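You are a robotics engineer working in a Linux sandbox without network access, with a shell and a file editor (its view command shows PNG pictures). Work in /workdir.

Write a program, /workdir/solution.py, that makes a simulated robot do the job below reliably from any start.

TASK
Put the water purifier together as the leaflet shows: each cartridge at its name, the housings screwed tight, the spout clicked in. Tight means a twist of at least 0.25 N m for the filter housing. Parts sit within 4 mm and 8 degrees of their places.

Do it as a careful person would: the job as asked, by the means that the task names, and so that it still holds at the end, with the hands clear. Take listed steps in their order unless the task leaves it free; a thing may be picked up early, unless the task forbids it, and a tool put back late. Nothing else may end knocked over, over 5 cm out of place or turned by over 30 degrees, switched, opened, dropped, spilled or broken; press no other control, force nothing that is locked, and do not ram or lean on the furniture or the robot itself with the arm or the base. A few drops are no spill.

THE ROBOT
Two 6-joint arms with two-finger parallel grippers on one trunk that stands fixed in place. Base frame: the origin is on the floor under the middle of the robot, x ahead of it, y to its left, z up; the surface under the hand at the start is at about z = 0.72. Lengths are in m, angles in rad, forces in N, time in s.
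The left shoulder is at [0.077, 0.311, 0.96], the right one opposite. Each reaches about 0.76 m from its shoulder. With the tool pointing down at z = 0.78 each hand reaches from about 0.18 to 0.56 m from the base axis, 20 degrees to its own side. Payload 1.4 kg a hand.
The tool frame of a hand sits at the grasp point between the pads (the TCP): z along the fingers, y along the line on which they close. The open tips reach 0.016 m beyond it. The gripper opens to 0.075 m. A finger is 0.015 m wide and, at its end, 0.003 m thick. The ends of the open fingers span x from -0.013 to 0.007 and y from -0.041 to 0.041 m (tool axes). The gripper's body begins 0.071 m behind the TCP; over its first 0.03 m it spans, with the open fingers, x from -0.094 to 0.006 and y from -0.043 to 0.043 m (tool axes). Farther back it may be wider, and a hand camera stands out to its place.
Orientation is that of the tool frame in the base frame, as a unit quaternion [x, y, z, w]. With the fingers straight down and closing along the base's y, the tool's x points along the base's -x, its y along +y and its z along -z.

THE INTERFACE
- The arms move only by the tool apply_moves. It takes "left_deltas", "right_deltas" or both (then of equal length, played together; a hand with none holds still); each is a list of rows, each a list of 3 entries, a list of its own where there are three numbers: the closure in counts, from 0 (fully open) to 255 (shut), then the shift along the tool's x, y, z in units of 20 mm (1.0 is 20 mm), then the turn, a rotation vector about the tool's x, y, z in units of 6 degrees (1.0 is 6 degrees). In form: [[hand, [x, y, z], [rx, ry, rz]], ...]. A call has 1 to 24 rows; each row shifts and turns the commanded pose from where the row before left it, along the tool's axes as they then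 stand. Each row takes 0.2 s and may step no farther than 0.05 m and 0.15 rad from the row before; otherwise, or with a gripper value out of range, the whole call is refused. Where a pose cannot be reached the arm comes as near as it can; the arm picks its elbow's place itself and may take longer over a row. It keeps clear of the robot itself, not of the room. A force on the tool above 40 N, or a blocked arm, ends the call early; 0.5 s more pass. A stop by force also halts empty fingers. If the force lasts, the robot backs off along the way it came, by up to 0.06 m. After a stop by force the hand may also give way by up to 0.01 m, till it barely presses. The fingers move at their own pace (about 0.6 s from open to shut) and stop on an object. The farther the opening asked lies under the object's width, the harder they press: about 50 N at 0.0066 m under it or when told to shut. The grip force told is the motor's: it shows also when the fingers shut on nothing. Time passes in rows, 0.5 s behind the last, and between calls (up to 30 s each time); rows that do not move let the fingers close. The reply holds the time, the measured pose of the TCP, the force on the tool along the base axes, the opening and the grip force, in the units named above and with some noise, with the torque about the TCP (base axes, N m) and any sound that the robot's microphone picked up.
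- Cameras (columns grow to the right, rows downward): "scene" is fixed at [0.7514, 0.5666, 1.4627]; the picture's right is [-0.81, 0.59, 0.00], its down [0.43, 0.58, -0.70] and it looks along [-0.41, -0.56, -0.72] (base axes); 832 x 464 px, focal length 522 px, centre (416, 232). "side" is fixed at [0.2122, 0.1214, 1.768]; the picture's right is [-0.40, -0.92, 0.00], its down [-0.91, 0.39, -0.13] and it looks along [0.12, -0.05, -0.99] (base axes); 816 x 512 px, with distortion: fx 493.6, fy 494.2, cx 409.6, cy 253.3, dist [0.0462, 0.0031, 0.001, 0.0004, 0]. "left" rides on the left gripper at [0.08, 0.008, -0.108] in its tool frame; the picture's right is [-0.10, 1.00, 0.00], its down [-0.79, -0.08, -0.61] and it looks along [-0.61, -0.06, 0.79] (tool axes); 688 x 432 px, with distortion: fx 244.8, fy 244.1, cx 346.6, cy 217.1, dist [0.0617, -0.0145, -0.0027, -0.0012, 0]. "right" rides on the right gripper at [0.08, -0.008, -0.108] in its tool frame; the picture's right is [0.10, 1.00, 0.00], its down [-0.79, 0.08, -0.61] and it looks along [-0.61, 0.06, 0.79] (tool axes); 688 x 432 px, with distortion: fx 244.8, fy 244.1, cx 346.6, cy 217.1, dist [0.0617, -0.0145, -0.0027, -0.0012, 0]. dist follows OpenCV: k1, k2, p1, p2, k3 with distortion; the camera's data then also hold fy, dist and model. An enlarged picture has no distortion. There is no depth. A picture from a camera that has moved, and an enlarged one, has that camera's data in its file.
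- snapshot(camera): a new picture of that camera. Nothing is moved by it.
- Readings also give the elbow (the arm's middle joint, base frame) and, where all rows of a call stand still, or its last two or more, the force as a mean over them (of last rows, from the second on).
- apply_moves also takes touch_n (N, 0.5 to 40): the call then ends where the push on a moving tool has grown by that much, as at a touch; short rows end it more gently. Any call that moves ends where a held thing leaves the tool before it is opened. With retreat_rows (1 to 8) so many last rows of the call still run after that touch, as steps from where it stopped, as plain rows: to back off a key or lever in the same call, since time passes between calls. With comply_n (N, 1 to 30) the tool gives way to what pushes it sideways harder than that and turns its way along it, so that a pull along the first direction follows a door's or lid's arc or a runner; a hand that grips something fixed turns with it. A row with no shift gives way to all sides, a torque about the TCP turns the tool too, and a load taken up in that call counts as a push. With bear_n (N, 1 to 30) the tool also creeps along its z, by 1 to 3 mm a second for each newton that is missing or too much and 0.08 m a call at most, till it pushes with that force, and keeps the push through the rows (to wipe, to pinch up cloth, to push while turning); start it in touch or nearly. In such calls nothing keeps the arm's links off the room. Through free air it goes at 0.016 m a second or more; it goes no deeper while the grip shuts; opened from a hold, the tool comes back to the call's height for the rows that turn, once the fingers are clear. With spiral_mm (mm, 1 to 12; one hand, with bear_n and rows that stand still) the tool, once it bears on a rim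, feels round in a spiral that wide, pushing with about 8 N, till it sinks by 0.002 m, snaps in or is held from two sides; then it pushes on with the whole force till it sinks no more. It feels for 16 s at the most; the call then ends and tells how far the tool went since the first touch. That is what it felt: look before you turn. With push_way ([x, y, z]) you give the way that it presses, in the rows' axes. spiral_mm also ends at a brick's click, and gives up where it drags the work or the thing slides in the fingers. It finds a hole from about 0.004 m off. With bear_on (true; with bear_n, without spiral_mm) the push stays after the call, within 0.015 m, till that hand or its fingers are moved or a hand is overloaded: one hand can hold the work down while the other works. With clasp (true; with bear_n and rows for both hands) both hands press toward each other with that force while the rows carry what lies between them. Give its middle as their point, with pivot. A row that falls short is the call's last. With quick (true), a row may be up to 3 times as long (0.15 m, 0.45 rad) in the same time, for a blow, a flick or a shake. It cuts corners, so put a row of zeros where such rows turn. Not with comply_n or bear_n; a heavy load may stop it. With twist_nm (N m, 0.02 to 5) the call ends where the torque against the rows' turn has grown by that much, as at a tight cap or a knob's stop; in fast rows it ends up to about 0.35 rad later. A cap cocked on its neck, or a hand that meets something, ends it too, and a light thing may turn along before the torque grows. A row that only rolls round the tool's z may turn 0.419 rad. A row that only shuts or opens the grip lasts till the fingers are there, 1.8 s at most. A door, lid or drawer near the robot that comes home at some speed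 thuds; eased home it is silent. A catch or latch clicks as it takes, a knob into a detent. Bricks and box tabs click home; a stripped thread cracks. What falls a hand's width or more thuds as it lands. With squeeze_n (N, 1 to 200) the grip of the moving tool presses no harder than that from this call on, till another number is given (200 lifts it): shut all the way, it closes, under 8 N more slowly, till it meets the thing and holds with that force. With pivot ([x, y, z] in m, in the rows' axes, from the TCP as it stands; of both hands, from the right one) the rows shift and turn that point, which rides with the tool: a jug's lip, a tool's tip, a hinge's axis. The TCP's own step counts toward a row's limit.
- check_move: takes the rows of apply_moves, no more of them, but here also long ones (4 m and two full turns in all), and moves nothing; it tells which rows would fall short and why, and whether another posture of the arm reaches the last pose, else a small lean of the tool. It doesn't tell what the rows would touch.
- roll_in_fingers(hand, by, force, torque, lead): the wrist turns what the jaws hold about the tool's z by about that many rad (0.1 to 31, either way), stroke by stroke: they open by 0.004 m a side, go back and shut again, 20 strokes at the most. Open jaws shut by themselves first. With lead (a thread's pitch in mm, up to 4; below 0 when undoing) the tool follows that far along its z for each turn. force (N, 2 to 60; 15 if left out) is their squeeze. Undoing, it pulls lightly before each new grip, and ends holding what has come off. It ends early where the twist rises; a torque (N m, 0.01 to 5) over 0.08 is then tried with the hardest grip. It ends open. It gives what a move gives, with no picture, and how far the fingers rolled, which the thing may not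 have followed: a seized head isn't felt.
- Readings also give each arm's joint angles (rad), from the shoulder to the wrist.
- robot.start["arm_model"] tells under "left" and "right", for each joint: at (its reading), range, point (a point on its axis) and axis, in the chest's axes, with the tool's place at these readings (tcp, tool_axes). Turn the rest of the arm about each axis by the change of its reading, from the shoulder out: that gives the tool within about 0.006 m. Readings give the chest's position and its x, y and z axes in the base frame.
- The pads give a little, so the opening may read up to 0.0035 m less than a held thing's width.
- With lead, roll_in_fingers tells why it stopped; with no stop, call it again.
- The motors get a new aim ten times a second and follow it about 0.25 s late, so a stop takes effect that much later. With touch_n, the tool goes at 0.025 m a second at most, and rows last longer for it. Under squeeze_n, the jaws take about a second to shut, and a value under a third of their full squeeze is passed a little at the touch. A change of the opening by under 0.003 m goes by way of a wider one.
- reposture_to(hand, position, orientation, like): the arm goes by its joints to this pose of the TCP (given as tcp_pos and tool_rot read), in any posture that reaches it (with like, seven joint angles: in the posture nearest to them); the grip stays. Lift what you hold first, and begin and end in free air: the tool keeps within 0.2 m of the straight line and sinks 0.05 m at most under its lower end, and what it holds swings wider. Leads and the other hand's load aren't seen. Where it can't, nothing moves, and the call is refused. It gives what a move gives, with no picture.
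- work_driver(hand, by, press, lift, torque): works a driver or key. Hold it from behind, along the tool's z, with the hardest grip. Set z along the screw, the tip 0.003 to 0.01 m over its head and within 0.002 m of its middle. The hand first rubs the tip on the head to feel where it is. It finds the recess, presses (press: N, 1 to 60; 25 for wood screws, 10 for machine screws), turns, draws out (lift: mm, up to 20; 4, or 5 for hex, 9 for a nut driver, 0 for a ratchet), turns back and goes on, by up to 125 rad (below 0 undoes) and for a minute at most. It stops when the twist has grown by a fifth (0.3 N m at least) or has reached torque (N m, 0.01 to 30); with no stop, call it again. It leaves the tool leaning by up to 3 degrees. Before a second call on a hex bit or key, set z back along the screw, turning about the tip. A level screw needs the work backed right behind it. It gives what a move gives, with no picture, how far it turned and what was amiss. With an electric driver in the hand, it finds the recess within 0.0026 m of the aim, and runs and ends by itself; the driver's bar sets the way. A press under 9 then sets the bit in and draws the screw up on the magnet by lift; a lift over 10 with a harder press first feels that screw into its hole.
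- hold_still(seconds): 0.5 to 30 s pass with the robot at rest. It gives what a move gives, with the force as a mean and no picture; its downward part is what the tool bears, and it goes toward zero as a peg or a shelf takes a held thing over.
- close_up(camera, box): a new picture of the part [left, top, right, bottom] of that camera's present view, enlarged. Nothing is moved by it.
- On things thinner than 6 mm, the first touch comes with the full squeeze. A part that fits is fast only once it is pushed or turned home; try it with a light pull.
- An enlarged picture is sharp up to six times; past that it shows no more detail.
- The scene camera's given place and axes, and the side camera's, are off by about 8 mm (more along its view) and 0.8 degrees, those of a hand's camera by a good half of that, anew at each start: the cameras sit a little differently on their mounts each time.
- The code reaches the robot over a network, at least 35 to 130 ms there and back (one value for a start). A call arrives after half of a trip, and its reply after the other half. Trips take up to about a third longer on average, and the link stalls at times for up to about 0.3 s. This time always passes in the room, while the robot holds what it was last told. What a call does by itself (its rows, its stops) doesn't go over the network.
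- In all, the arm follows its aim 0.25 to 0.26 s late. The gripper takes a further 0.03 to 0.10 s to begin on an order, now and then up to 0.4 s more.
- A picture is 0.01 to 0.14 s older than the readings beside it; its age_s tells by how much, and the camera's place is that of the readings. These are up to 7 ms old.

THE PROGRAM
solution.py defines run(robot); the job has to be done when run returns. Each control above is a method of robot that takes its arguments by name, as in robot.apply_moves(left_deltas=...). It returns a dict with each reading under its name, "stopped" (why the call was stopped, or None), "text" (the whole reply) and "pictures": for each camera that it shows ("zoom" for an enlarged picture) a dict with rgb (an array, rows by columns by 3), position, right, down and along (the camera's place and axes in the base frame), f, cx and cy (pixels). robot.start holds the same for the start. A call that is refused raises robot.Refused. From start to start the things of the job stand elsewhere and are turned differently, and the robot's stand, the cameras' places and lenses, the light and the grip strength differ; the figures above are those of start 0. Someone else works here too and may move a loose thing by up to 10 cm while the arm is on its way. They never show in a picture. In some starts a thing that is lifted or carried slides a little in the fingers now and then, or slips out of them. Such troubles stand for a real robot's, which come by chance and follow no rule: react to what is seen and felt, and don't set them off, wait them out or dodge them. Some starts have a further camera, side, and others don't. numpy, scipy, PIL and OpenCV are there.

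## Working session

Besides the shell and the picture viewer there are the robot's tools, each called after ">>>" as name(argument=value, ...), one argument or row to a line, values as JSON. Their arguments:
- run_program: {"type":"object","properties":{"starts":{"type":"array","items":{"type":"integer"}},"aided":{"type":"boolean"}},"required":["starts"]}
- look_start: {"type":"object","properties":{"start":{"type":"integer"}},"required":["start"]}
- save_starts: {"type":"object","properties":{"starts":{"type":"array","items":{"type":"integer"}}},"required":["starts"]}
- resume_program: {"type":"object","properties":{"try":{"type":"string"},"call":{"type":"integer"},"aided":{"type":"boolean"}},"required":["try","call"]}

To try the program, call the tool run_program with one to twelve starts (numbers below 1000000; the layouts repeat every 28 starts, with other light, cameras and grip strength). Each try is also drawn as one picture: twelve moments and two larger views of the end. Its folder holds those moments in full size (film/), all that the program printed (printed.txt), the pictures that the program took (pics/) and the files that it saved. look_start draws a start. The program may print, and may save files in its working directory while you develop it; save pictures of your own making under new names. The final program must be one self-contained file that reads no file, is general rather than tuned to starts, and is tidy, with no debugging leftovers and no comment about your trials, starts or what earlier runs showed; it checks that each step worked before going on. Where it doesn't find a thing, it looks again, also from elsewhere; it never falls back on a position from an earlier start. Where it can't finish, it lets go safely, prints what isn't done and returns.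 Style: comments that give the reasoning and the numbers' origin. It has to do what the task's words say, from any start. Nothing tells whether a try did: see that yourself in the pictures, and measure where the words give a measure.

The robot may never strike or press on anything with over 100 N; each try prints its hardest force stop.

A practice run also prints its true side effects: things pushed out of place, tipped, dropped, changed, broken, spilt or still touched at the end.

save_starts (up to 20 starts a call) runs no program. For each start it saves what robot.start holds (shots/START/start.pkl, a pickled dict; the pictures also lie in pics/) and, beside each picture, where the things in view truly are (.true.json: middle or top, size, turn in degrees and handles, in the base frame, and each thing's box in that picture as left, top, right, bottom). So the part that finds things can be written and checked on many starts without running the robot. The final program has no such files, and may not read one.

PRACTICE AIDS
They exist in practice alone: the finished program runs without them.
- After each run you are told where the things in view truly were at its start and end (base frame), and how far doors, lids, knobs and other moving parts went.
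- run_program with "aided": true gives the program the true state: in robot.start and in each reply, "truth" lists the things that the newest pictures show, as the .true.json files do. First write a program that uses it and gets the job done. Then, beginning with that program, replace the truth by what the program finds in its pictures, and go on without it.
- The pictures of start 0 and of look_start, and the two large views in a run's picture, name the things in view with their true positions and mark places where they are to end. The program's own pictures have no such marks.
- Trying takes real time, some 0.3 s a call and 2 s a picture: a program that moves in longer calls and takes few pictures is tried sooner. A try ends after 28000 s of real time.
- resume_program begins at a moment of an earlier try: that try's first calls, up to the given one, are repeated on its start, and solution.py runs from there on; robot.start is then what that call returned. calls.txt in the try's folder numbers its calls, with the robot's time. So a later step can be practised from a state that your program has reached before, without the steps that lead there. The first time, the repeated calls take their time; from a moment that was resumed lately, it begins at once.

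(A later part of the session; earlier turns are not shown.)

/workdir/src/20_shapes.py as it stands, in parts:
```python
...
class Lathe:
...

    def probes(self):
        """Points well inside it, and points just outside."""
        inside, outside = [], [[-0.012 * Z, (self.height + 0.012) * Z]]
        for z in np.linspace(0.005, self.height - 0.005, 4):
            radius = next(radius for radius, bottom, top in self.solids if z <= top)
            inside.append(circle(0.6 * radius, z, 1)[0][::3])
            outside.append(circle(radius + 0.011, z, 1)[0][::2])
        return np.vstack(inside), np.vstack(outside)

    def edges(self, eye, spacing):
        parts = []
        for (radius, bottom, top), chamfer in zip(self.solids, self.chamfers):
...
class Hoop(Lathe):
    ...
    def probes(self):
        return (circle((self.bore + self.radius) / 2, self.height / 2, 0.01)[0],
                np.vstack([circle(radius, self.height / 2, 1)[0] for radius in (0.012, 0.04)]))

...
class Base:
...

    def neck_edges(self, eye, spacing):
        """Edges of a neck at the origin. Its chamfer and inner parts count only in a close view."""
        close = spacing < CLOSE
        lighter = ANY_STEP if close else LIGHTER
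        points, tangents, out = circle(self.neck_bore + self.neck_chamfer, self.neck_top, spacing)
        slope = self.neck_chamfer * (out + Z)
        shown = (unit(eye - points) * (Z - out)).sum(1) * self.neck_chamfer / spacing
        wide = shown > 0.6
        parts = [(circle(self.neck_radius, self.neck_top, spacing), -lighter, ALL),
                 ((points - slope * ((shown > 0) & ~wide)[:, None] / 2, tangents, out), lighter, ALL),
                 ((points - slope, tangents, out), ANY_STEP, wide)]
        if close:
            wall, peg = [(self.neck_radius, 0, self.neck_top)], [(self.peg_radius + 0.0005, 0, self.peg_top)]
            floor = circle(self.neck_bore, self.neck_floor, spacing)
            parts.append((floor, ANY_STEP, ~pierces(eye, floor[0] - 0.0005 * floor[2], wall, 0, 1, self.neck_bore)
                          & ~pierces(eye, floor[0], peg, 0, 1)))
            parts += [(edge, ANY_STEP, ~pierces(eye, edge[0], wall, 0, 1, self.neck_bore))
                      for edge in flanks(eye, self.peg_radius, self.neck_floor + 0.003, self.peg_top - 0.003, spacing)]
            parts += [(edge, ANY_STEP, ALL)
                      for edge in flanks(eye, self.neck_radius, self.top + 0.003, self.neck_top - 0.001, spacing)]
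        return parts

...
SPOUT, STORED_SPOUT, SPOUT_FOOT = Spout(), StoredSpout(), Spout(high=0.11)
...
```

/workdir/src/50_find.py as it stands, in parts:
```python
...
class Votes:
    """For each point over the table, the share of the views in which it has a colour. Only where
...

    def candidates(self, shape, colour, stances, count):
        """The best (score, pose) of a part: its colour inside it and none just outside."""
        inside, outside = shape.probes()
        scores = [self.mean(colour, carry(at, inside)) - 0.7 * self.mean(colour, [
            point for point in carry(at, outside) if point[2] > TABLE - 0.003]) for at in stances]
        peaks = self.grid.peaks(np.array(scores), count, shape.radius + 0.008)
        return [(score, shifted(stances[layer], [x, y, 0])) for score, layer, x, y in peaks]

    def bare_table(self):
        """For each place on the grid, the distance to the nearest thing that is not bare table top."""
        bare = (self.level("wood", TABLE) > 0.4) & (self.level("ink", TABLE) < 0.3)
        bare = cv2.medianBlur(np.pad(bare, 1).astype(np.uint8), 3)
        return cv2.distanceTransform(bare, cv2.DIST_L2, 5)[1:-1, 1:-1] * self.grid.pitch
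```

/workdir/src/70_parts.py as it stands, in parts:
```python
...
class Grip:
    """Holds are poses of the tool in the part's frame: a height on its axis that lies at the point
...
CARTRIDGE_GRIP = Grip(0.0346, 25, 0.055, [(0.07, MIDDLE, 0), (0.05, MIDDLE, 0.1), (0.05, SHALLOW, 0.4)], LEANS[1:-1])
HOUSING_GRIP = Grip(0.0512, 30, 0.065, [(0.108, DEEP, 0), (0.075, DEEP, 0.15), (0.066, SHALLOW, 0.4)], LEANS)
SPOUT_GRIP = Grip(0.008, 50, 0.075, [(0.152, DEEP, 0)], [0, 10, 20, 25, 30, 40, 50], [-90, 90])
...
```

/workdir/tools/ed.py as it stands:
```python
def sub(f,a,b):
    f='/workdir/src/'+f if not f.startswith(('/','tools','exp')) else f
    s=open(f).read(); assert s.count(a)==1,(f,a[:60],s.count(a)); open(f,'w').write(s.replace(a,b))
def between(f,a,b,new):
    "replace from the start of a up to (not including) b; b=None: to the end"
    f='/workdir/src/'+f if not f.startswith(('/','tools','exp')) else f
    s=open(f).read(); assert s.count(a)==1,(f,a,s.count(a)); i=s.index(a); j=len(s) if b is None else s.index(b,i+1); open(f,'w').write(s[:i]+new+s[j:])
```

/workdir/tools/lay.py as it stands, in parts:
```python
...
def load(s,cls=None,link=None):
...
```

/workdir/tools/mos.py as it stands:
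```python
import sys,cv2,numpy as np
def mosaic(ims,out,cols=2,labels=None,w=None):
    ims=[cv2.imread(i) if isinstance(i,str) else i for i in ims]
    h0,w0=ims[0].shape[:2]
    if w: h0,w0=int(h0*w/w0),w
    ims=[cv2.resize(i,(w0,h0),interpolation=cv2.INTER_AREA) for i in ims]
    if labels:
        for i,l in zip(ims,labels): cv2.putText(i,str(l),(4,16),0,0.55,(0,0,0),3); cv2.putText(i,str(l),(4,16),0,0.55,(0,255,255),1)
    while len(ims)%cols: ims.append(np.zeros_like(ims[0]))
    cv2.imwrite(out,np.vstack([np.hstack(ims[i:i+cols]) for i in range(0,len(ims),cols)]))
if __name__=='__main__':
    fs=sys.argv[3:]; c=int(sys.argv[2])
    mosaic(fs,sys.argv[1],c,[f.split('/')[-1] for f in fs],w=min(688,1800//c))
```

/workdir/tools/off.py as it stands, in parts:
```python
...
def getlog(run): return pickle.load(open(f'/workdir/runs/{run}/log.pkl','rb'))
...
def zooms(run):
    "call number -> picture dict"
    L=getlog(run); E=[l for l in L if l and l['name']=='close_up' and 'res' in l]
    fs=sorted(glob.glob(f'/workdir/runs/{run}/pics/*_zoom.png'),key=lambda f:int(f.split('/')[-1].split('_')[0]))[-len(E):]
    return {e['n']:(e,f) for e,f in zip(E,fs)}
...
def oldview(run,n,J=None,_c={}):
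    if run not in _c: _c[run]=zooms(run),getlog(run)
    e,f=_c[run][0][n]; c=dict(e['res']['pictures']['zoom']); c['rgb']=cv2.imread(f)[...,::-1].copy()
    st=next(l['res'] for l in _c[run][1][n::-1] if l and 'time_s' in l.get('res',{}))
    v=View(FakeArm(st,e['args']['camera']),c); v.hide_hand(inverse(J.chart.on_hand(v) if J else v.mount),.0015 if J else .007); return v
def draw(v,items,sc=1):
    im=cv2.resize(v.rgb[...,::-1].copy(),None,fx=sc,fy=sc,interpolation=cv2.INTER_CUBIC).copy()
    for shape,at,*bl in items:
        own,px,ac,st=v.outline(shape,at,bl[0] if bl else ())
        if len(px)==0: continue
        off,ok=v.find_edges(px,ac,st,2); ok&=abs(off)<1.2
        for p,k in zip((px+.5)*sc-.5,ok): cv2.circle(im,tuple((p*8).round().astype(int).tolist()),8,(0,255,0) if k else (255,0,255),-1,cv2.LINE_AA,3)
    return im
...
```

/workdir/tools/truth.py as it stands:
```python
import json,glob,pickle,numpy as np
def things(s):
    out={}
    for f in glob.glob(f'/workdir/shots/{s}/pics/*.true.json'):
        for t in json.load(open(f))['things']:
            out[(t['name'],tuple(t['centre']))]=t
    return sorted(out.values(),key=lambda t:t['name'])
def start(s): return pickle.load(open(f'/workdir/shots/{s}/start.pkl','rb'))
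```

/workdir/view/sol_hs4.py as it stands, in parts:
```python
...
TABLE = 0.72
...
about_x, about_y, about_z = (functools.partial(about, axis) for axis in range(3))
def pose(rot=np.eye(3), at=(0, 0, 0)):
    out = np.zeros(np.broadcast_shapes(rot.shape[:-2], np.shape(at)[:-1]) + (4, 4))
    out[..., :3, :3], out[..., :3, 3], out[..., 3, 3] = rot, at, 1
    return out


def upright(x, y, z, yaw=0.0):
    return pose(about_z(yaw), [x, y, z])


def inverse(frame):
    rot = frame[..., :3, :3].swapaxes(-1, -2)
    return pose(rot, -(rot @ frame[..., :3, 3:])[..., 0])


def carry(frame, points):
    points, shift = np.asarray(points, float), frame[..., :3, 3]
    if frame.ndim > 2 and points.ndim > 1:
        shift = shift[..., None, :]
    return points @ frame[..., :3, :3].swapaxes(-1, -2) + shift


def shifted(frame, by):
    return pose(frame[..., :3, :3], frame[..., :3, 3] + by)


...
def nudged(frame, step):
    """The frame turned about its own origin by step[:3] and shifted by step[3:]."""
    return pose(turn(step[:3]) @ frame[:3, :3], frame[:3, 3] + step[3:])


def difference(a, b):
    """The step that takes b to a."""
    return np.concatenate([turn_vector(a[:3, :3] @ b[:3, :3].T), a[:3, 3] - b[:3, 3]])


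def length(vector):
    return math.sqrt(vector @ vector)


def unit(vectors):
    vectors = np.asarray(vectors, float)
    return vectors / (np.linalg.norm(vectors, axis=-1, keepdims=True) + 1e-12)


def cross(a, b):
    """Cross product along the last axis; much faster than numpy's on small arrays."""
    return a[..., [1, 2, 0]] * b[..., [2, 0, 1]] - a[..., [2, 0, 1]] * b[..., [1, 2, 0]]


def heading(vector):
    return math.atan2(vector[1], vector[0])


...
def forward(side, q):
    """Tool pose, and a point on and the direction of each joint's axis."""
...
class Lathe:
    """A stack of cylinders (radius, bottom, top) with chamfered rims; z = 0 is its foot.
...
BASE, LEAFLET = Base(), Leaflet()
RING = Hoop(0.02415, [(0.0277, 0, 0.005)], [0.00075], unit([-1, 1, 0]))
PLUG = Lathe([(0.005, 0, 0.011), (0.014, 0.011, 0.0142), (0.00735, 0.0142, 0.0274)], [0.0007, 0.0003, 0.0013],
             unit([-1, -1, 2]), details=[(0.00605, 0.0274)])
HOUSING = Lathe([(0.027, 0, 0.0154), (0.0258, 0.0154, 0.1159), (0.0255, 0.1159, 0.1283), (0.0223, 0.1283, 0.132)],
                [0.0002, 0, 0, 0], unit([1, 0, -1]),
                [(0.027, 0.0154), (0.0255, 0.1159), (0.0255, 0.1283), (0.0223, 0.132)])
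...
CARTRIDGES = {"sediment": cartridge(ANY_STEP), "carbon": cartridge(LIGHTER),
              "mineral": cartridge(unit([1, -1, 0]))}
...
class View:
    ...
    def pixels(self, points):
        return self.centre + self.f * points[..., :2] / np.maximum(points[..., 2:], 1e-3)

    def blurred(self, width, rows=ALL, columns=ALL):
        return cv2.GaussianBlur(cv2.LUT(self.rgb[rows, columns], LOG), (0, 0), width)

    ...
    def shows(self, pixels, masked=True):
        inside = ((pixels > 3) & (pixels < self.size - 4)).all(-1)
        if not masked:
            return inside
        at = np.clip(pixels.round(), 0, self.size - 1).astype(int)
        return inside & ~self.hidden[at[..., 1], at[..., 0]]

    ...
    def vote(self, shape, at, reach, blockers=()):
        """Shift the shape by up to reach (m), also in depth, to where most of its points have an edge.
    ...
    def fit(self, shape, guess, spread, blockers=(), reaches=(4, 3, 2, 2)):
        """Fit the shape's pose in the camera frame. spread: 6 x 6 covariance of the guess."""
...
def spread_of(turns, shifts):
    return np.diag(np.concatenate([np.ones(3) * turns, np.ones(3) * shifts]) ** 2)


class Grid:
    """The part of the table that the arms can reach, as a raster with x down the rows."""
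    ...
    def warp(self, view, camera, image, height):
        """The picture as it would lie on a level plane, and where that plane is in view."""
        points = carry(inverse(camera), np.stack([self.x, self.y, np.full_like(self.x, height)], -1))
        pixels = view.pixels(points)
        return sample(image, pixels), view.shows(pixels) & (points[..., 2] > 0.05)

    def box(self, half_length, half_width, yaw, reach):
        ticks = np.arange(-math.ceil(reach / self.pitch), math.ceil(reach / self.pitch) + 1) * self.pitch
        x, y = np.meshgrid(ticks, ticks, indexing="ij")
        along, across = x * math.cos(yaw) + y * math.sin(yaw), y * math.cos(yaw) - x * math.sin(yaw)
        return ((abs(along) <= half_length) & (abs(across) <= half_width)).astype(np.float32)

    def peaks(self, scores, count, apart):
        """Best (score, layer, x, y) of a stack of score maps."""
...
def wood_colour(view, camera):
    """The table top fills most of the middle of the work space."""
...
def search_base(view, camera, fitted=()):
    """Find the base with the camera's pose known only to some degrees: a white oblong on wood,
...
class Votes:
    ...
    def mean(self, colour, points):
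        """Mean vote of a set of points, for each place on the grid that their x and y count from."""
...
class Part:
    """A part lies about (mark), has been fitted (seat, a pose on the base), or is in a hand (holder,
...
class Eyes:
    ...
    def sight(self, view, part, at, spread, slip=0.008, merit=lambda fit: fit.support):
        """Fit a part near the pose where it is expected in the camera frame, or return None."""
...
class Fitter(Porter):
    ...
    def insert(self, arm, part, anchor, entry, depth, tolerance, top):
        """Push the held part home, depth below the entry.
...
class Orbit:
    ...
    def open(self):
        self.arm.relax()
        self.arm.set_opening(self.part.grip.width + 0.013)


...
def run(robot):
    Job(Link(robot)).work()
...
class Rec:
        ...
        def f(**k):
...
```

```bash
cd /workdir; cat > tools/hs5.py <<'E'
exec(open('/workdir/tools/off.py').read())
C=pickle.load(open('/tmp/hs.pkl','rb')); H=pickle.load(open('/tmp/hh.pkl','rb'))
class E0(Eyes):
    def __init__(s): pass
    def screens(s,v,part,at): return s.S
J=E0()
def build(p):
    return Lathe([(p[0],0,p[1]),(p[2],p[1],p[4]),(p[5],p[4],p[6]),(p[7],p[6],.132)],[.0002,0,0,0],unit([1,0,-1]),[(p[0],p[1]),(p[5],p[4]),(p[5],p[6]),(p[7],.132)])
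def S(c,b,skip=None):
    out=[]
    for k in range(3):
        h=[a for a in c['H'] if a[0]==k]
        if k==skip: continue
        out+=HOUSING.screens(b@upright(*BASE.necks[k],h[0][1][2]-.066)) if h else CARTRIDGES['carbon'].screens(b@upright(*BASE.necks[k],.031))+RING.screens(b@upright(*BASE.necks[k],.03))+PLUG.screens(b@upright(*BASE.necks[k],.1195))
    return out
if 'fb' not in C[0]:
  for c in C:
    J.S=S(c,c['base']); c['fb']=None; fb=J.sight(c['v'],Part('b',BASE),c['base'],spread_of(.03,.004),.008); c['fb']=fb and (fb.pose,fb.support,fb.count); c['v'].edges={}
  pickle.dump(C,open('/tmp/hs.pkl','wb'))
print('base none',sum(c['fb'] is None for c in C),'support',np.percentile([c['fb'][1] for c in C if c['fb']],[5,20,50]))
exec(sys.argv[1]) if len(sys.argv)>1 else 0
P0=np.array([.027,.0154,.0258,.0255,.1159,.0255,.1283,.0223]); R=np.array([1,0,1,1,0,1,0,1])
P1=np.array([.027,.0162,.02588,.0255,.1157,.0256,.128,.02234])
for p in (P0,P1,P1*(1-.01*R),P1*(1-.015*R)):
    SH=build(p); SH.plain=.8; out=[]; sup=[]
    for c in C:
        v=c['v']; v.edges={}; me=[a for a in c['H'] if a[0]==c['k']][0]
        if not c['fb'] or c['fb'][2]<50: continue
        b=c['fb'][0]; seat=upright(*BASE.necks[c['k']],c['z']); J.S=S(c,b,c['k'])+BASE.screens(b)
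        fh=J.sight(v,Part('h',SH),b@seat,spread_of([.034,.034,.2],.006),.012); sup.append(fh.support if fh else 0)
        if fh and me[2]==0 and abs(me[1][2]-c['z']-.066)<.001:
            o=inverse(b@seat)@fh.pose; e=unit(inverse(b@seat)[:3,3]*[1,1,0]); m=carry(o,Z*.066)-Z*.066
            out.append([m@e*1e3,m@cross(Z,e)*1e3,m[2]*1e3,np.degrees(o[:3,2]@e),np.degrees(o[:3,2]@cross(Z,e))])
    hs=[]
    for c in H:
        v=c['v']; v.edges={}; f=v.fit(SH,v.vote(SH,c['h'],.003),spread_of(.02,.004)); hs.append(f.support if f else 0)
    print(np.round(p*1e3,2),'sup',np.percentile(sup,[5,20,50]),'held',np.percentile(hs,[5,20,50]),len(out),'mean',np.mean(out,0),'sd',np.std(out,0))
E
python3 tools/hs5.py
```

```text
base none 2 support [0.83 0.88 0.96]
[ 27.   15.4  25.8  25.5 115.9  25.5 128.3  22.3] sup [0.   0.7  0.78] held [0.68 0.74 0.82] 72 mean [-0.99  0.07 -2.36 -0.5   0.04] sd [0.79 0.58 1.06 0.54 0.37]
[ 27.    16.2   25.88  25.5  115.7   25.6  128.    22.34] sup [0.62 0.71 0.8 ] held [0.66 0.74 0.81] 73 mean [-1.22  0.07 -2.86 -0.7   0.06] sd [0.92 0.57 1.22 0.61 0.38]
[ 26.73  16.2   25.62  25.24 115.7   25.34 128.    22.12] sup [0.   0.7  0.78] held [0.67 0.73 0.81] 73 mean [-0.3   0.07 -1.34 -0.54  0.06] sd [0.79 0.57 1.   0.58 0.37]
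[ 26.6   16.2   25.49  25.12 115.7   25.22 128.    22.  ] sup [0.   0.7  0.77] held [0.67 0.72 0.79] 72 mean [ 0.11  0.08 -0.6  -0.48  0.05] sd [0.67 0.58 0.86 0.51 0.37]
```

```bash
cd /workdir; python3 - <<'E'
import sys; sys.path.insert(0,'tools')
from ed import *
between('20_shapes.py','HOUSING = Lathe(','SPOUT, STORED_SPOUT','''HOUSING = Lathe([(0.0267, 0, 0.016), (0.0256, 0.016, 0.1158), (0.0253, 0.1158, 0.1281), (0.0221, 0.1281, 0.132)],
                [0.0002, 0, 0, 0], unit([1, 0, -1]),
                [(0.0267, 0.016), (0.0253, 0.1158), (0.0253, 0.1281), (0.0221, 0.132)])
# Its clear wall shows faintly.
HOUSING.plain = 0.78
''')
E
grep -h "thud" runs/030_start*/printed.txt runs/030_start*/notes.txt | head; python3 - <<'E'
import pickle
for s in (4,9,7,10,11):
    L=pickle.load(open(f'/workdir/runs/030_start{s}/log.pkl','rb'))
    print(s,[(l['n'],l['res']['heard']) for l in L if l and l.get('res',{}).get('heard')])
E
cat > tools/sb.py <<'E'
exec(open('/workdir/tools/off.py').read())
def T(l):
    T=l.get('res',{}).get('truth') or []
    return [t for v in T.values() for t in v] if isinstance(T,dict) else T
if not os.path.exists('/tmp/sb.pkl'):
    C=[]
    for run,a,b in(('030_start2',755,835),('030_start3',860,930),('030_start9',1150,1200),('030_start11',1080,1145),('030_start8',645,705),('030_start1',1040,1110)):
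        L=getlog(run); Zs=zooms(run)
        for n in [n for n in Zs if a<=n<=b][::2]:
            B=[x for x in T(L[n]) if x['name']=='purifier base']
            if not B: continue
            Bp=upright(*B[0]['centre'][:2],.72,math.radians(B[0]['yaw'])); F={}
            for j in range(n,n-300,-1):
                for x in T(L[j]):
                    c=carry(inverse(Bp),x['centre']); k=int(np.argmin([np.hypot(*(c[:2]-q)) for q in BASE.necks]))
                    if x['name']=='filter housing' and np.hypot(*(c[:2]-BASE.necks[k]))<.01 and c[2]<.12 and k not in F: F[k]=c[2]-.066
                if j<n-3 and run[-1] in '239': break
            if run[-1] in '239' : F={0:.035,1:.035,2:.035}
            v=oldview(run,n); cam=forward(v.arm.side,v.q)[0]@v.mount; v.arm=None; C.append(dict(run=run,n=n,v=v,cam=cam,B=Bp,F=F))
    pickle.dump(C,open('/tmp/sb.pkl','wb'))
C=pickle.load(open('/tmp/sb.pkl','rb')); import time
t0=time.time(); good=bad=0; out=[]
for c in C:
    P=[]
    for k in range(3):
        for sh,z in ((RING,.03),(CARTRIDGES[['sediment','carbon','mineral'][k]],.031),(PLUG,.1195))+(((HOUSING,c['F'][k]),) if k in c['F'] else ()):
            p=Part('x',sh); p.seat=upright(*BASE.necks[k],z); P.append(p)
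    c['v'].edges={}; f=search_base(c['v'],c['cam'],P)
    d=f and difference(c['cam']@f.pose,c['B']); ok=f and length(d[3:])<.05 and abs(d[2])<.15
    good+=bool(ok); bad+=bool(f and not ok); out.append('%s/%d:%s'%(c['run'][9:],c['n'],'-' if not f else '%s%.2f,%d'%('' if ok else 'BAD',f.support,f.count)))
print(' '.join(out)); print(len(C),'good',good,'bad',bad,'s/view %.1f'%((time.time()-t0)/len(C)))
E
python3 tools/sb.py
```

```text
963 SOUND (heard: thud)
4 [(907, 'snap')]
9 [(963, 'thud'), (1127, 'snap')]
7 [(886, 'snap')]
10 [(858, 'snap'), (892, 'pop'), (911, 'snap'), (918, 'pop'), (919, 'snap'), (925, 'pop')]
11 []
2/757:- 2/763:- 2/768:- 2/774:- 2/780:- 2/783:- 2/786:- 2/789:- 2/792:- 2/795:- 2/798:- 2/801:- 2/804:- 2/807:- 2/810:- 2/813:- 2/816:- 2/819:- 2/822:- 2/825:- 2/828:- 2/831:- 2/835:BAD0.85,103 3/864:- 3/870:- 3/874:- 3/877:- 3/880:- 3/883:- 3/886:- 3/889:- 3/892:- 3/895:- 3/898:- 3/901:- 3/904:- 3/907:- 3/910:- 3/913:BAD0.88,254 3/916:- 3/919:- 3/922:- 3/925:- 9/1151:- 9/1157:- 9/1165:- 9/1170:- 9/1174:- 9/1177:- 9/1180:- 9/1183:- 9/1186:- 9/1189:- 9/1192:- 9/1195:- 9/1198:- 11/1080:- 11/1083:- 11/1086:- 11/1089:- 11/1092:- 11/1095:- 11/1099:- 11/1102:- 11/1105:- 11/1108:- 11/1111:- 11/1114:- 11/1118:- 11/1122:- 11/1125:- 11/1128:- 11/1131:- 11/1134:- 11/1137:- 11/1141:- 11/1145:- 8/645:- 8/649:- 8/652:- 8/655:- 8/658:- 8/661:- 8/664:- 8/669:- 8/672:- 8/675:- 8/678:- 8/681:- 8/684:- 8/687:- 8/690:- 8/693:- 8/696:- 8/699:- 8/702:- 8/705:- 1/1042:- 1/1045:- 1/1048:- 1/1051:- 1/1054:- 1/1057:- 1/1060:- 1/1064:- 1/1067:- 1/1070:- 1/1073:- 1/1076:- 1/1079:- 1/1084:- 1/1087:- 1/1090:BAD0.91,319 1/1093:- 1/1096:- 1/1099:- 1/1102:- 1/1108:-
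118 good 0 bad 3 s/view 2.1
```

```bash
cd /workdir; cat > tools/sb2.py <<'E'
exec(open('/workdir/tools/off.py').read())
C=pickle.load(open('/tmp/sb.pkl','rb'))
ims=[]
for c in C[::7]:
    v,camera=c['v'],c['cam']; grid = Grid(0.008)
    colours, seen = grid.warp(v, camera, v.blurred(2) - wood_colour(v, camera), TABLE + BASE.top)
    white = np.minimum((colours[..., 2] - colours[..., 0] - 0.1) / 0.08, (colours[..., 1] + 0.3) / 0.15)
    white = (np.clip(white, -1, 1) * seen).astype(np.float32)
    yaws, scores = np.arange(0, math.pi, math.pi / 18), []
    for yaw in yaws:
        inside = grid.box(0.135, 0.05, yaw, 0.19)
        around = grid.box(0.175, 0.09, yaw, 0.19) - grid.box(0.15, 0.065, yaw, 0.19)
        kernel = inside / inside.sum() - around / around.sum()
        scores.append(cv2.filter2D(white, -1, kernel, borderType=cv2.BORDER_CONSTANT))
    p=list(grid.peaks(np.array(scores),2,.06))
    print(c['run'],c['n'],'true',c['B'][:2,3],round(math.degrees(heading(c['B'][:3,0]))),[(round(s,2),int(l*10),round(float(x),2),round(float(y),2)) for s,l,x,y in p])
    v.edges={}; ims.append(cv2.resize(draw(v,[(BASE,inverse(camera)@c['B'])]),None,fx=.5,fy=.5,interpolation=cv2.INTER_AREA))
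cv2.imwrite('view/a.png',np.vstack([np.hstack(ims[i:i+4]) for i in range(0,16,4)]))
E
python3 tools/sb2.py
```

```text
030_start2 757 true [0.41 0.03] 161 [(0.44, 100, 0.28, -0.01), (0.39, 130, 0.34, 0.0)]
030_start2 789 true [0.41 0.03] 161 [(0.88, 160, 0.4, 0.02), (0.82, 130, 0.47, -0.19)]
030_start2 810 true [0.41 0.03] 161 [(0.66, 100, 0.75, -0.35), (0.63, 110, 0.57, -0.23)]
030_start2 831 true [0.41 0.03] 161 [(0.96, 90, 0.31, 0.26), (0.94, 0, 0.37, 0.34)]
030_start3 883 true [0.47 0.02] 160 [(0.69, 70, 0.65, -0.43), (0.61, 160, 0.49, 0.01)]
030_start3 904 true [0.47 0.02] 160 [(0.66, 170, 0.53, -0.51), (0.65, 0, 0.61, -0.51)]
030_start3 925 true [0.47 0.02] 160 [(0.83, 170, 0.49, -0.47), (0.76, 0, 0.61, -0.49)]
030_start9 1180 true [ 0.51 -0.04] 151 [(0.72, 110, 0.72, -0.48), (0.65, 150, 0.51, -0.05)]
030_start11 1080 true [ 0.42 -0.14] -103 [(0.78, 140, 0.67, -0.45), (0.76, 90, 0.35, -0.06)]
030_start11 1102 true [ 0.42 -0.14] -103 [(0.75, 20, 0.65, -0.47), (0.74, 140, 0.66, -0.39)]
030_start11 1125 true [ 0.42 -0.14] -103 [(0.7, 90, 0.75, -0.06), (0.65, 10, 0.7, -0.15)]
030_start8 645 true [0.41 0.09] -84 [(0.7, 110, 0.55, 0.0), (0.68, 130, 0.58, -0.06)]
030_start8 669 true [0.41 0.09] -84 [(0.89, 100, 0.65, -0.16), (0.84, 100, 0.66, -0.22)]
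030_start8 690 true [0.41 0.09] -84 [(0.88, 120, 0.42, -0.05), (0.78, 100, 0.64, -0.26)]
030_start1 1045 true [ 0.3  -0.13] 4 [(0.96, 110, 0.42, -0.14), (0.93, 120, 0.38, -0.05)]
030_start1 1067 true [ 0.3  -0.13] 4 [(0.66, 20, 0.57, -0.36), (0.64, 80, 0.77, -0.17)]
030_start1 1090 true [ 0.3  -0.13] 4 [(0.84, 80, 0.25, -0.57), (0.8, 80, 0.26, -0.5)]
```

View /workdir/view/a.png

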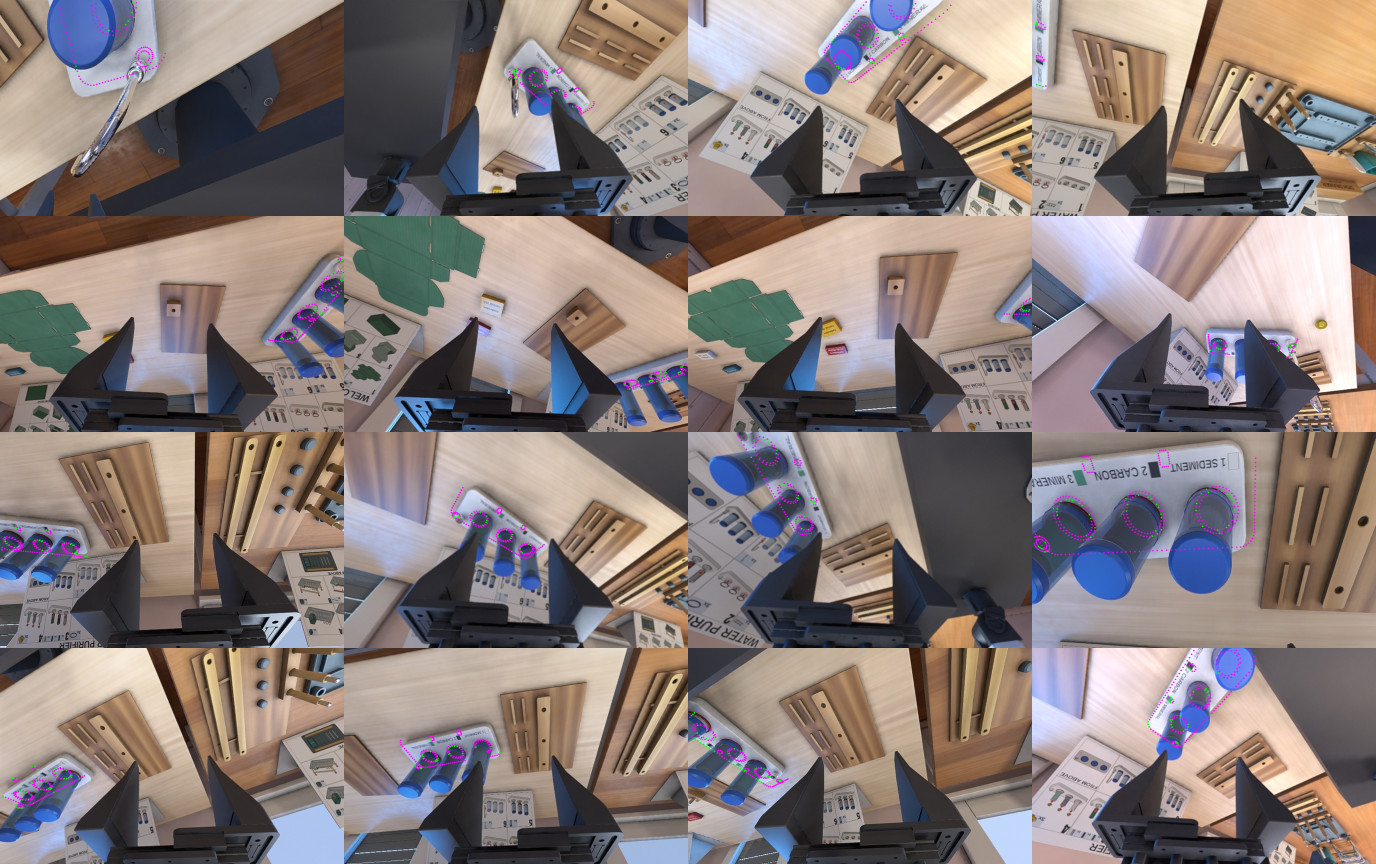

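```bash
cd /workdir; cat src/00_head.py | sed -n 1,45p; cat src/40_map.py | sed -n 1,166p | grep -n "def \|^class" ; python3 tools/slide.py 030_start4 030_start7 030_start9 030_start10 030_start11 | cut -c1-150 | head -40
```

```text
"""Put the water purifier together: seal rings, cartridges, end plugs, housings, spout."""
import collections
import contextlib
import copy
import functools
import heapq
import itertools
import math

import cv2
import numpy as np

X, Y, Z = np.eye(3)
TABLE = 0.72


class Trouble(Exception):
    """A step did not work out; the text says which."""


# ---------------------------------------------------------------- geometry
# A pose is a 4 x 4 matrix; most helpers also take stacks of them. Lengths are in m, angles in rad.

def turn(vector):
    return cv2.Rodrigues(np.asarray(vector, float))[0]


def turn_vector(rot):
    sine = np.array([rot[2, 1] - rot[1, 2], rot[0, 2] - rot[2, 0], rot[1, 0] - rot[0, 1]]) / 2
    size, cosine = length(sine), (rot[0, 0] + rot[1, 1] + rot[2, 2] - 1) / 2
    if size < 1e-6:
        return sine if cosine > 0 else cv2.Rodrigues(np.array(rot[:3, :3]))[0].ravel()
    return sine * math.atan2(size, cosine) / size


def about(axis, angle):
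    first, second = (axis + 1) % 3, (axis + 2) % 3
    rot = np.zeros(np.shape(angle) + (3, 3))
    rot[..., axis, axis] = 1
    rot[..., first, first] = rot[..., second, second] = np.cos(angle)
    rot[..., second, first] = np.sin(angle)
    rot[..., first, second] = -rot[..., second, first]
    return rot


14:def lever_effect(lever):
21:def both(rot):
25:class Landmark:
28:    def __init__(self, guess, spread):
33:class Map:
36:    def __init__(self):
42:    def mount(self, side):
46:    def true_joints(self, side, q, play):
50:    def tool(self, side, q, play=None):
55:    def joints(self, side, tool):
61:    def on_hand(self, view):
65:    def camera(self, view):
70:    def camera_effect(self, view, play):
82:    def expect(self, view, at, spread):
91:    def add(self, view, landmark, sighting):
96:    def equations(self, view, columns, width):
112:    def solve(self, rounds=1):
start4 ring@117[119:10] cart@179[180:14] cart@236[238:19] plug@307[309:8] plug@357[359:12] hous@410[412:25 531:17] hous@549[551:14] hous@659[661:10] h
start7 cart@229[231:7] plug@344[346:11] hous@592[593:32]
start9 ring@171[173:6] cart@208[210:7] cart@238[240:9] cart@266[268:9] plug@324[326:8] plug@359[361:10] hous@410[412:62] hous@827[829:9] hous@844[846:
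start10 cart@119[121:9] hous@416[417:20 419:24]
start11 ring@125[127:15] ring@148[150:13] cart@178[180:8] cart@237[239:8] plug@326[328:10 350:5] plug@396[398:15] hous@445[447:13] hous@558[560:10] ho
```

```bash
cd /workdir; python3 - <<'E'
import sys; sys.path.insert(0,'tools')
from ed import *
# --- base search with fitted parts
sub('20_shapes.py','''    def neck_edges(self, eye, spacing):''','''    def probes(self):
        """Points on its top just inside the border, and just outside."""
        def border(margin):
            long, wide = self.half_length + margin, self.half_width + margin
            return np.array([[x, y, self.top] for way in (-1, 1) for x, y in (
                *((share * long, way * wide) for share in (-0.8, -0.4, 0, 0.4, 0.8)),
                *((way * long, share * wide) for share in (-0.6, 0, 0.6)))])

        return border(-0.008), border(0.01)

    def neck_edges(self, eye, spacing):''')
between('50_find.py','    def candidates(','    def bare_table','''    def likeness(self, shape, colour, stances):
        """For each stance and place on the grid: the colour inside the shape, less that just outside."""
        inside, outside = shape.probes()
        return np.array([self.mean(colour, carry(at, inside)) - 0.7 * self.mean(colour, [
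            point for point in carry(at, outside) if point[2] > TABLE - 0.003]) for at in stances])

    def candidates(self, shape, colour, stances, count):
        """The best (score, pose) of a part."""
        peaks = self.grid.peaks(self.likeness(shape, colour, stances), count, shape.radius + 0.008)
        return [(score, shifted(stances[layer], [x, y, 0])) for score, layer, x, y in peaks]

    def base_places(self, before, fitted):
        """The best poses of a base that was pushed from this pose, by its colour and its fitted parts'."""
        stances = upright(0, 0, TABLE, heading(before[:3, 0])) @ pose(about_z(np.radians(np.arange(-80, 81, 4))))
        scores = self.likeness(BASE, "white", stances)
        for part in fitted:
            if part.colour not in ("white", "chrome"):
                scores += self.likeness(part.shape, part.colour, stances @ part.seat) / 2
        scores[:, np.hypot(self.grid.x - before[0, 3], self.grid.y - before[1, 3]) > 0.15] = -9
        return [shifted(stances[layer], [x, y, 0]) for _, layer, x, y in self.grid.peaks(scores, 2, 0.02)]

''')
sub('70_parts.py','HOUSING_GRIP = Grip(0.0512, 30,','HOUSING_GRIP = Grip(0.0512, 45,')
E
cat > tools/sb3.py <<'E'
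exec(open('/workdir/tools/off.py').read())
C=pickle.load(open('/tmp/sb.pkl','rb')); import time
t0=time.time(); out=[]; rng=np.random.default_rng(0)
class E0(Eyes):
    def __init__(s): pass
    def screens(s,v,part,at): return [x for p in P for x in p.shape.screens(at@p.seat)]
J=E0(); cnt=collections.Counter()
for c in C[::2]:
    P=[]
    for k in range(3):
        for sh,z,col in ((RING,.03,'red'),(CARTRIDGES[['sediment','carbon','mineral'][k]],.031,['white','black','green'][k]),(PLUG,.1195,'yellow'))+(((HOUSING,c['F'][k],'blue'),) if k in c['F'] else ()):
            p=Part('x',sh,None,col); p.seat=upright(*BASE.necks[k],z); P.append(p)
    P.sort(key=lambda p:p.colour)
    v=c['v']; v.edges={}; before=nudged(c['B'],[0,0,rng.uniform(-.6,.6),*rng.uniform(-.07,.07,2),0])
    vis=v.shows(v.pixels(carry(inverse(c['cam'])@c['B'],BASE.probes()[0]))).mean()
    R=[]
    for at in Votes([v],[c['cam']]).base_places(before,P):
        f=J.sight(v,Part('b',BASE),inverse(c['cam'])@at,spread_of(.05,.02),.02); d=difference(c['cam']@f.pose if f else at,c['B'])
        R.append('%d/%d%s'%(length(d[3:])*1e3,np.degrees(d[2]),' [%.2f %d]'%(f.support,f.count) if f else ''))
    if vis>.4: out.append('%s/%d vis %.1f: %s'%(c['run'][9:],c['n'],vis,' | '.join(R)))
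print('\n'.join(out)); print('s/view %.1f'%((time.time()-t0)/len(C)*2))
E
python3 tools/sb3.py
```

```text
2/768 vis 0.9: 12/1 [0.79 92] | 22/10
2/780 vis 0.7: 99/-44 | 31/-48
2/786 vis 0.8: 8/1 [0.74 53] | 14/5 [0.76 37]
2/792 vis 0.8: 19/1 [0.86 73] | 31/0
2/804 vis 0.7: 105/-89 | 8/0 [0.77 46]
2/810 vis 0.7: 39/1 [0.68 62] | 18/1 [0.93 84]
2/822 vis 0.6: 94/101 | 86/97
2/828 vis 0.6: 94/-7 | 130/-7
3/870 vis 0.8: 27/-4 [0.80 87] | 23/-8
3/877 vis 0.9: 1/-3 [0.81 38] | 26/50
3/883 vis 0.8: 23/-4 [0.83 19] | 33/-5 [0.83 24]
3/895 vis 0.9: 21/0 | 3/-8
3/901 vis 0.6: 66/-97 | 88/-86 [0.67 16]
3/913 vis 0.6: 11/56 | 30/56
3/919 vis 0.7: 34/69 | 17/69
9/1157 vis 0.8: 19/-3 [0.86 139] | 14/-3 [0.75 129]
9/1170 vis 0.8: 9/0 [0.68 52] | 25/-11
9/1177 vis 0.8: 9/3 | 14/-4
9/1183 vis 1.0: 31/0 [0.82 36] | 29/0 [0.74 37]
9/1189 vis 0.6: 96/66 | 135/70
9/1195 vis 0.9: 11/-8 | 15/0 [0.76 31]
11/1080 vis 0.8: 86/46 | 51/42
11/1086 vis 0.6: 23/0 [0.78 21] | 90/65
11/1099 vis 0.9: 19/0 [0.86 54] | 19/0 [0.75 74]
11/1105 vis 0.8: 22/0 [0.92 92] | 52/0
11/1125 vis 0.6: 22/0 [0.96 44] | 23/0 [0.82 77]
11/1131 vis 0.7: 7/8 | 76/-3
11/1137 vis 0.8: 20/0 [0.84 47] | 93/0
11/1145 vis 0.8: 15/1 | 24/1
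8/655 vis 0.6: 59/5 | 41/1
8/669 vis 0.9: 29/1 [0.75 39] | 28/1 [1.00 34]
8/675 vis 0.8: 19/0 [0.86 12] | 14/5
8/681 vis 1.0: 9/1 [0.87 71] | 14/9
8/687 vis 0.4: 71/26 | 94/38
8/693 vis 0.6: 42/-28 | 76/-16
8/699 vis 0.9: 7/1 [0.94 77] | 19/10
1/1045 vis 0.9: 60/94 | 35/94
1/1051 vis 0.9: 26/0 [0.84 57] | 52/-69
1/1064 vis 0.5: 84/2 | 13/10
1/1070 vis 0.8: 14/-6 | 5/0 [0.76 71]
1/1090 vis 0.5: 83/82 | 69/82
s/view 3.2
```

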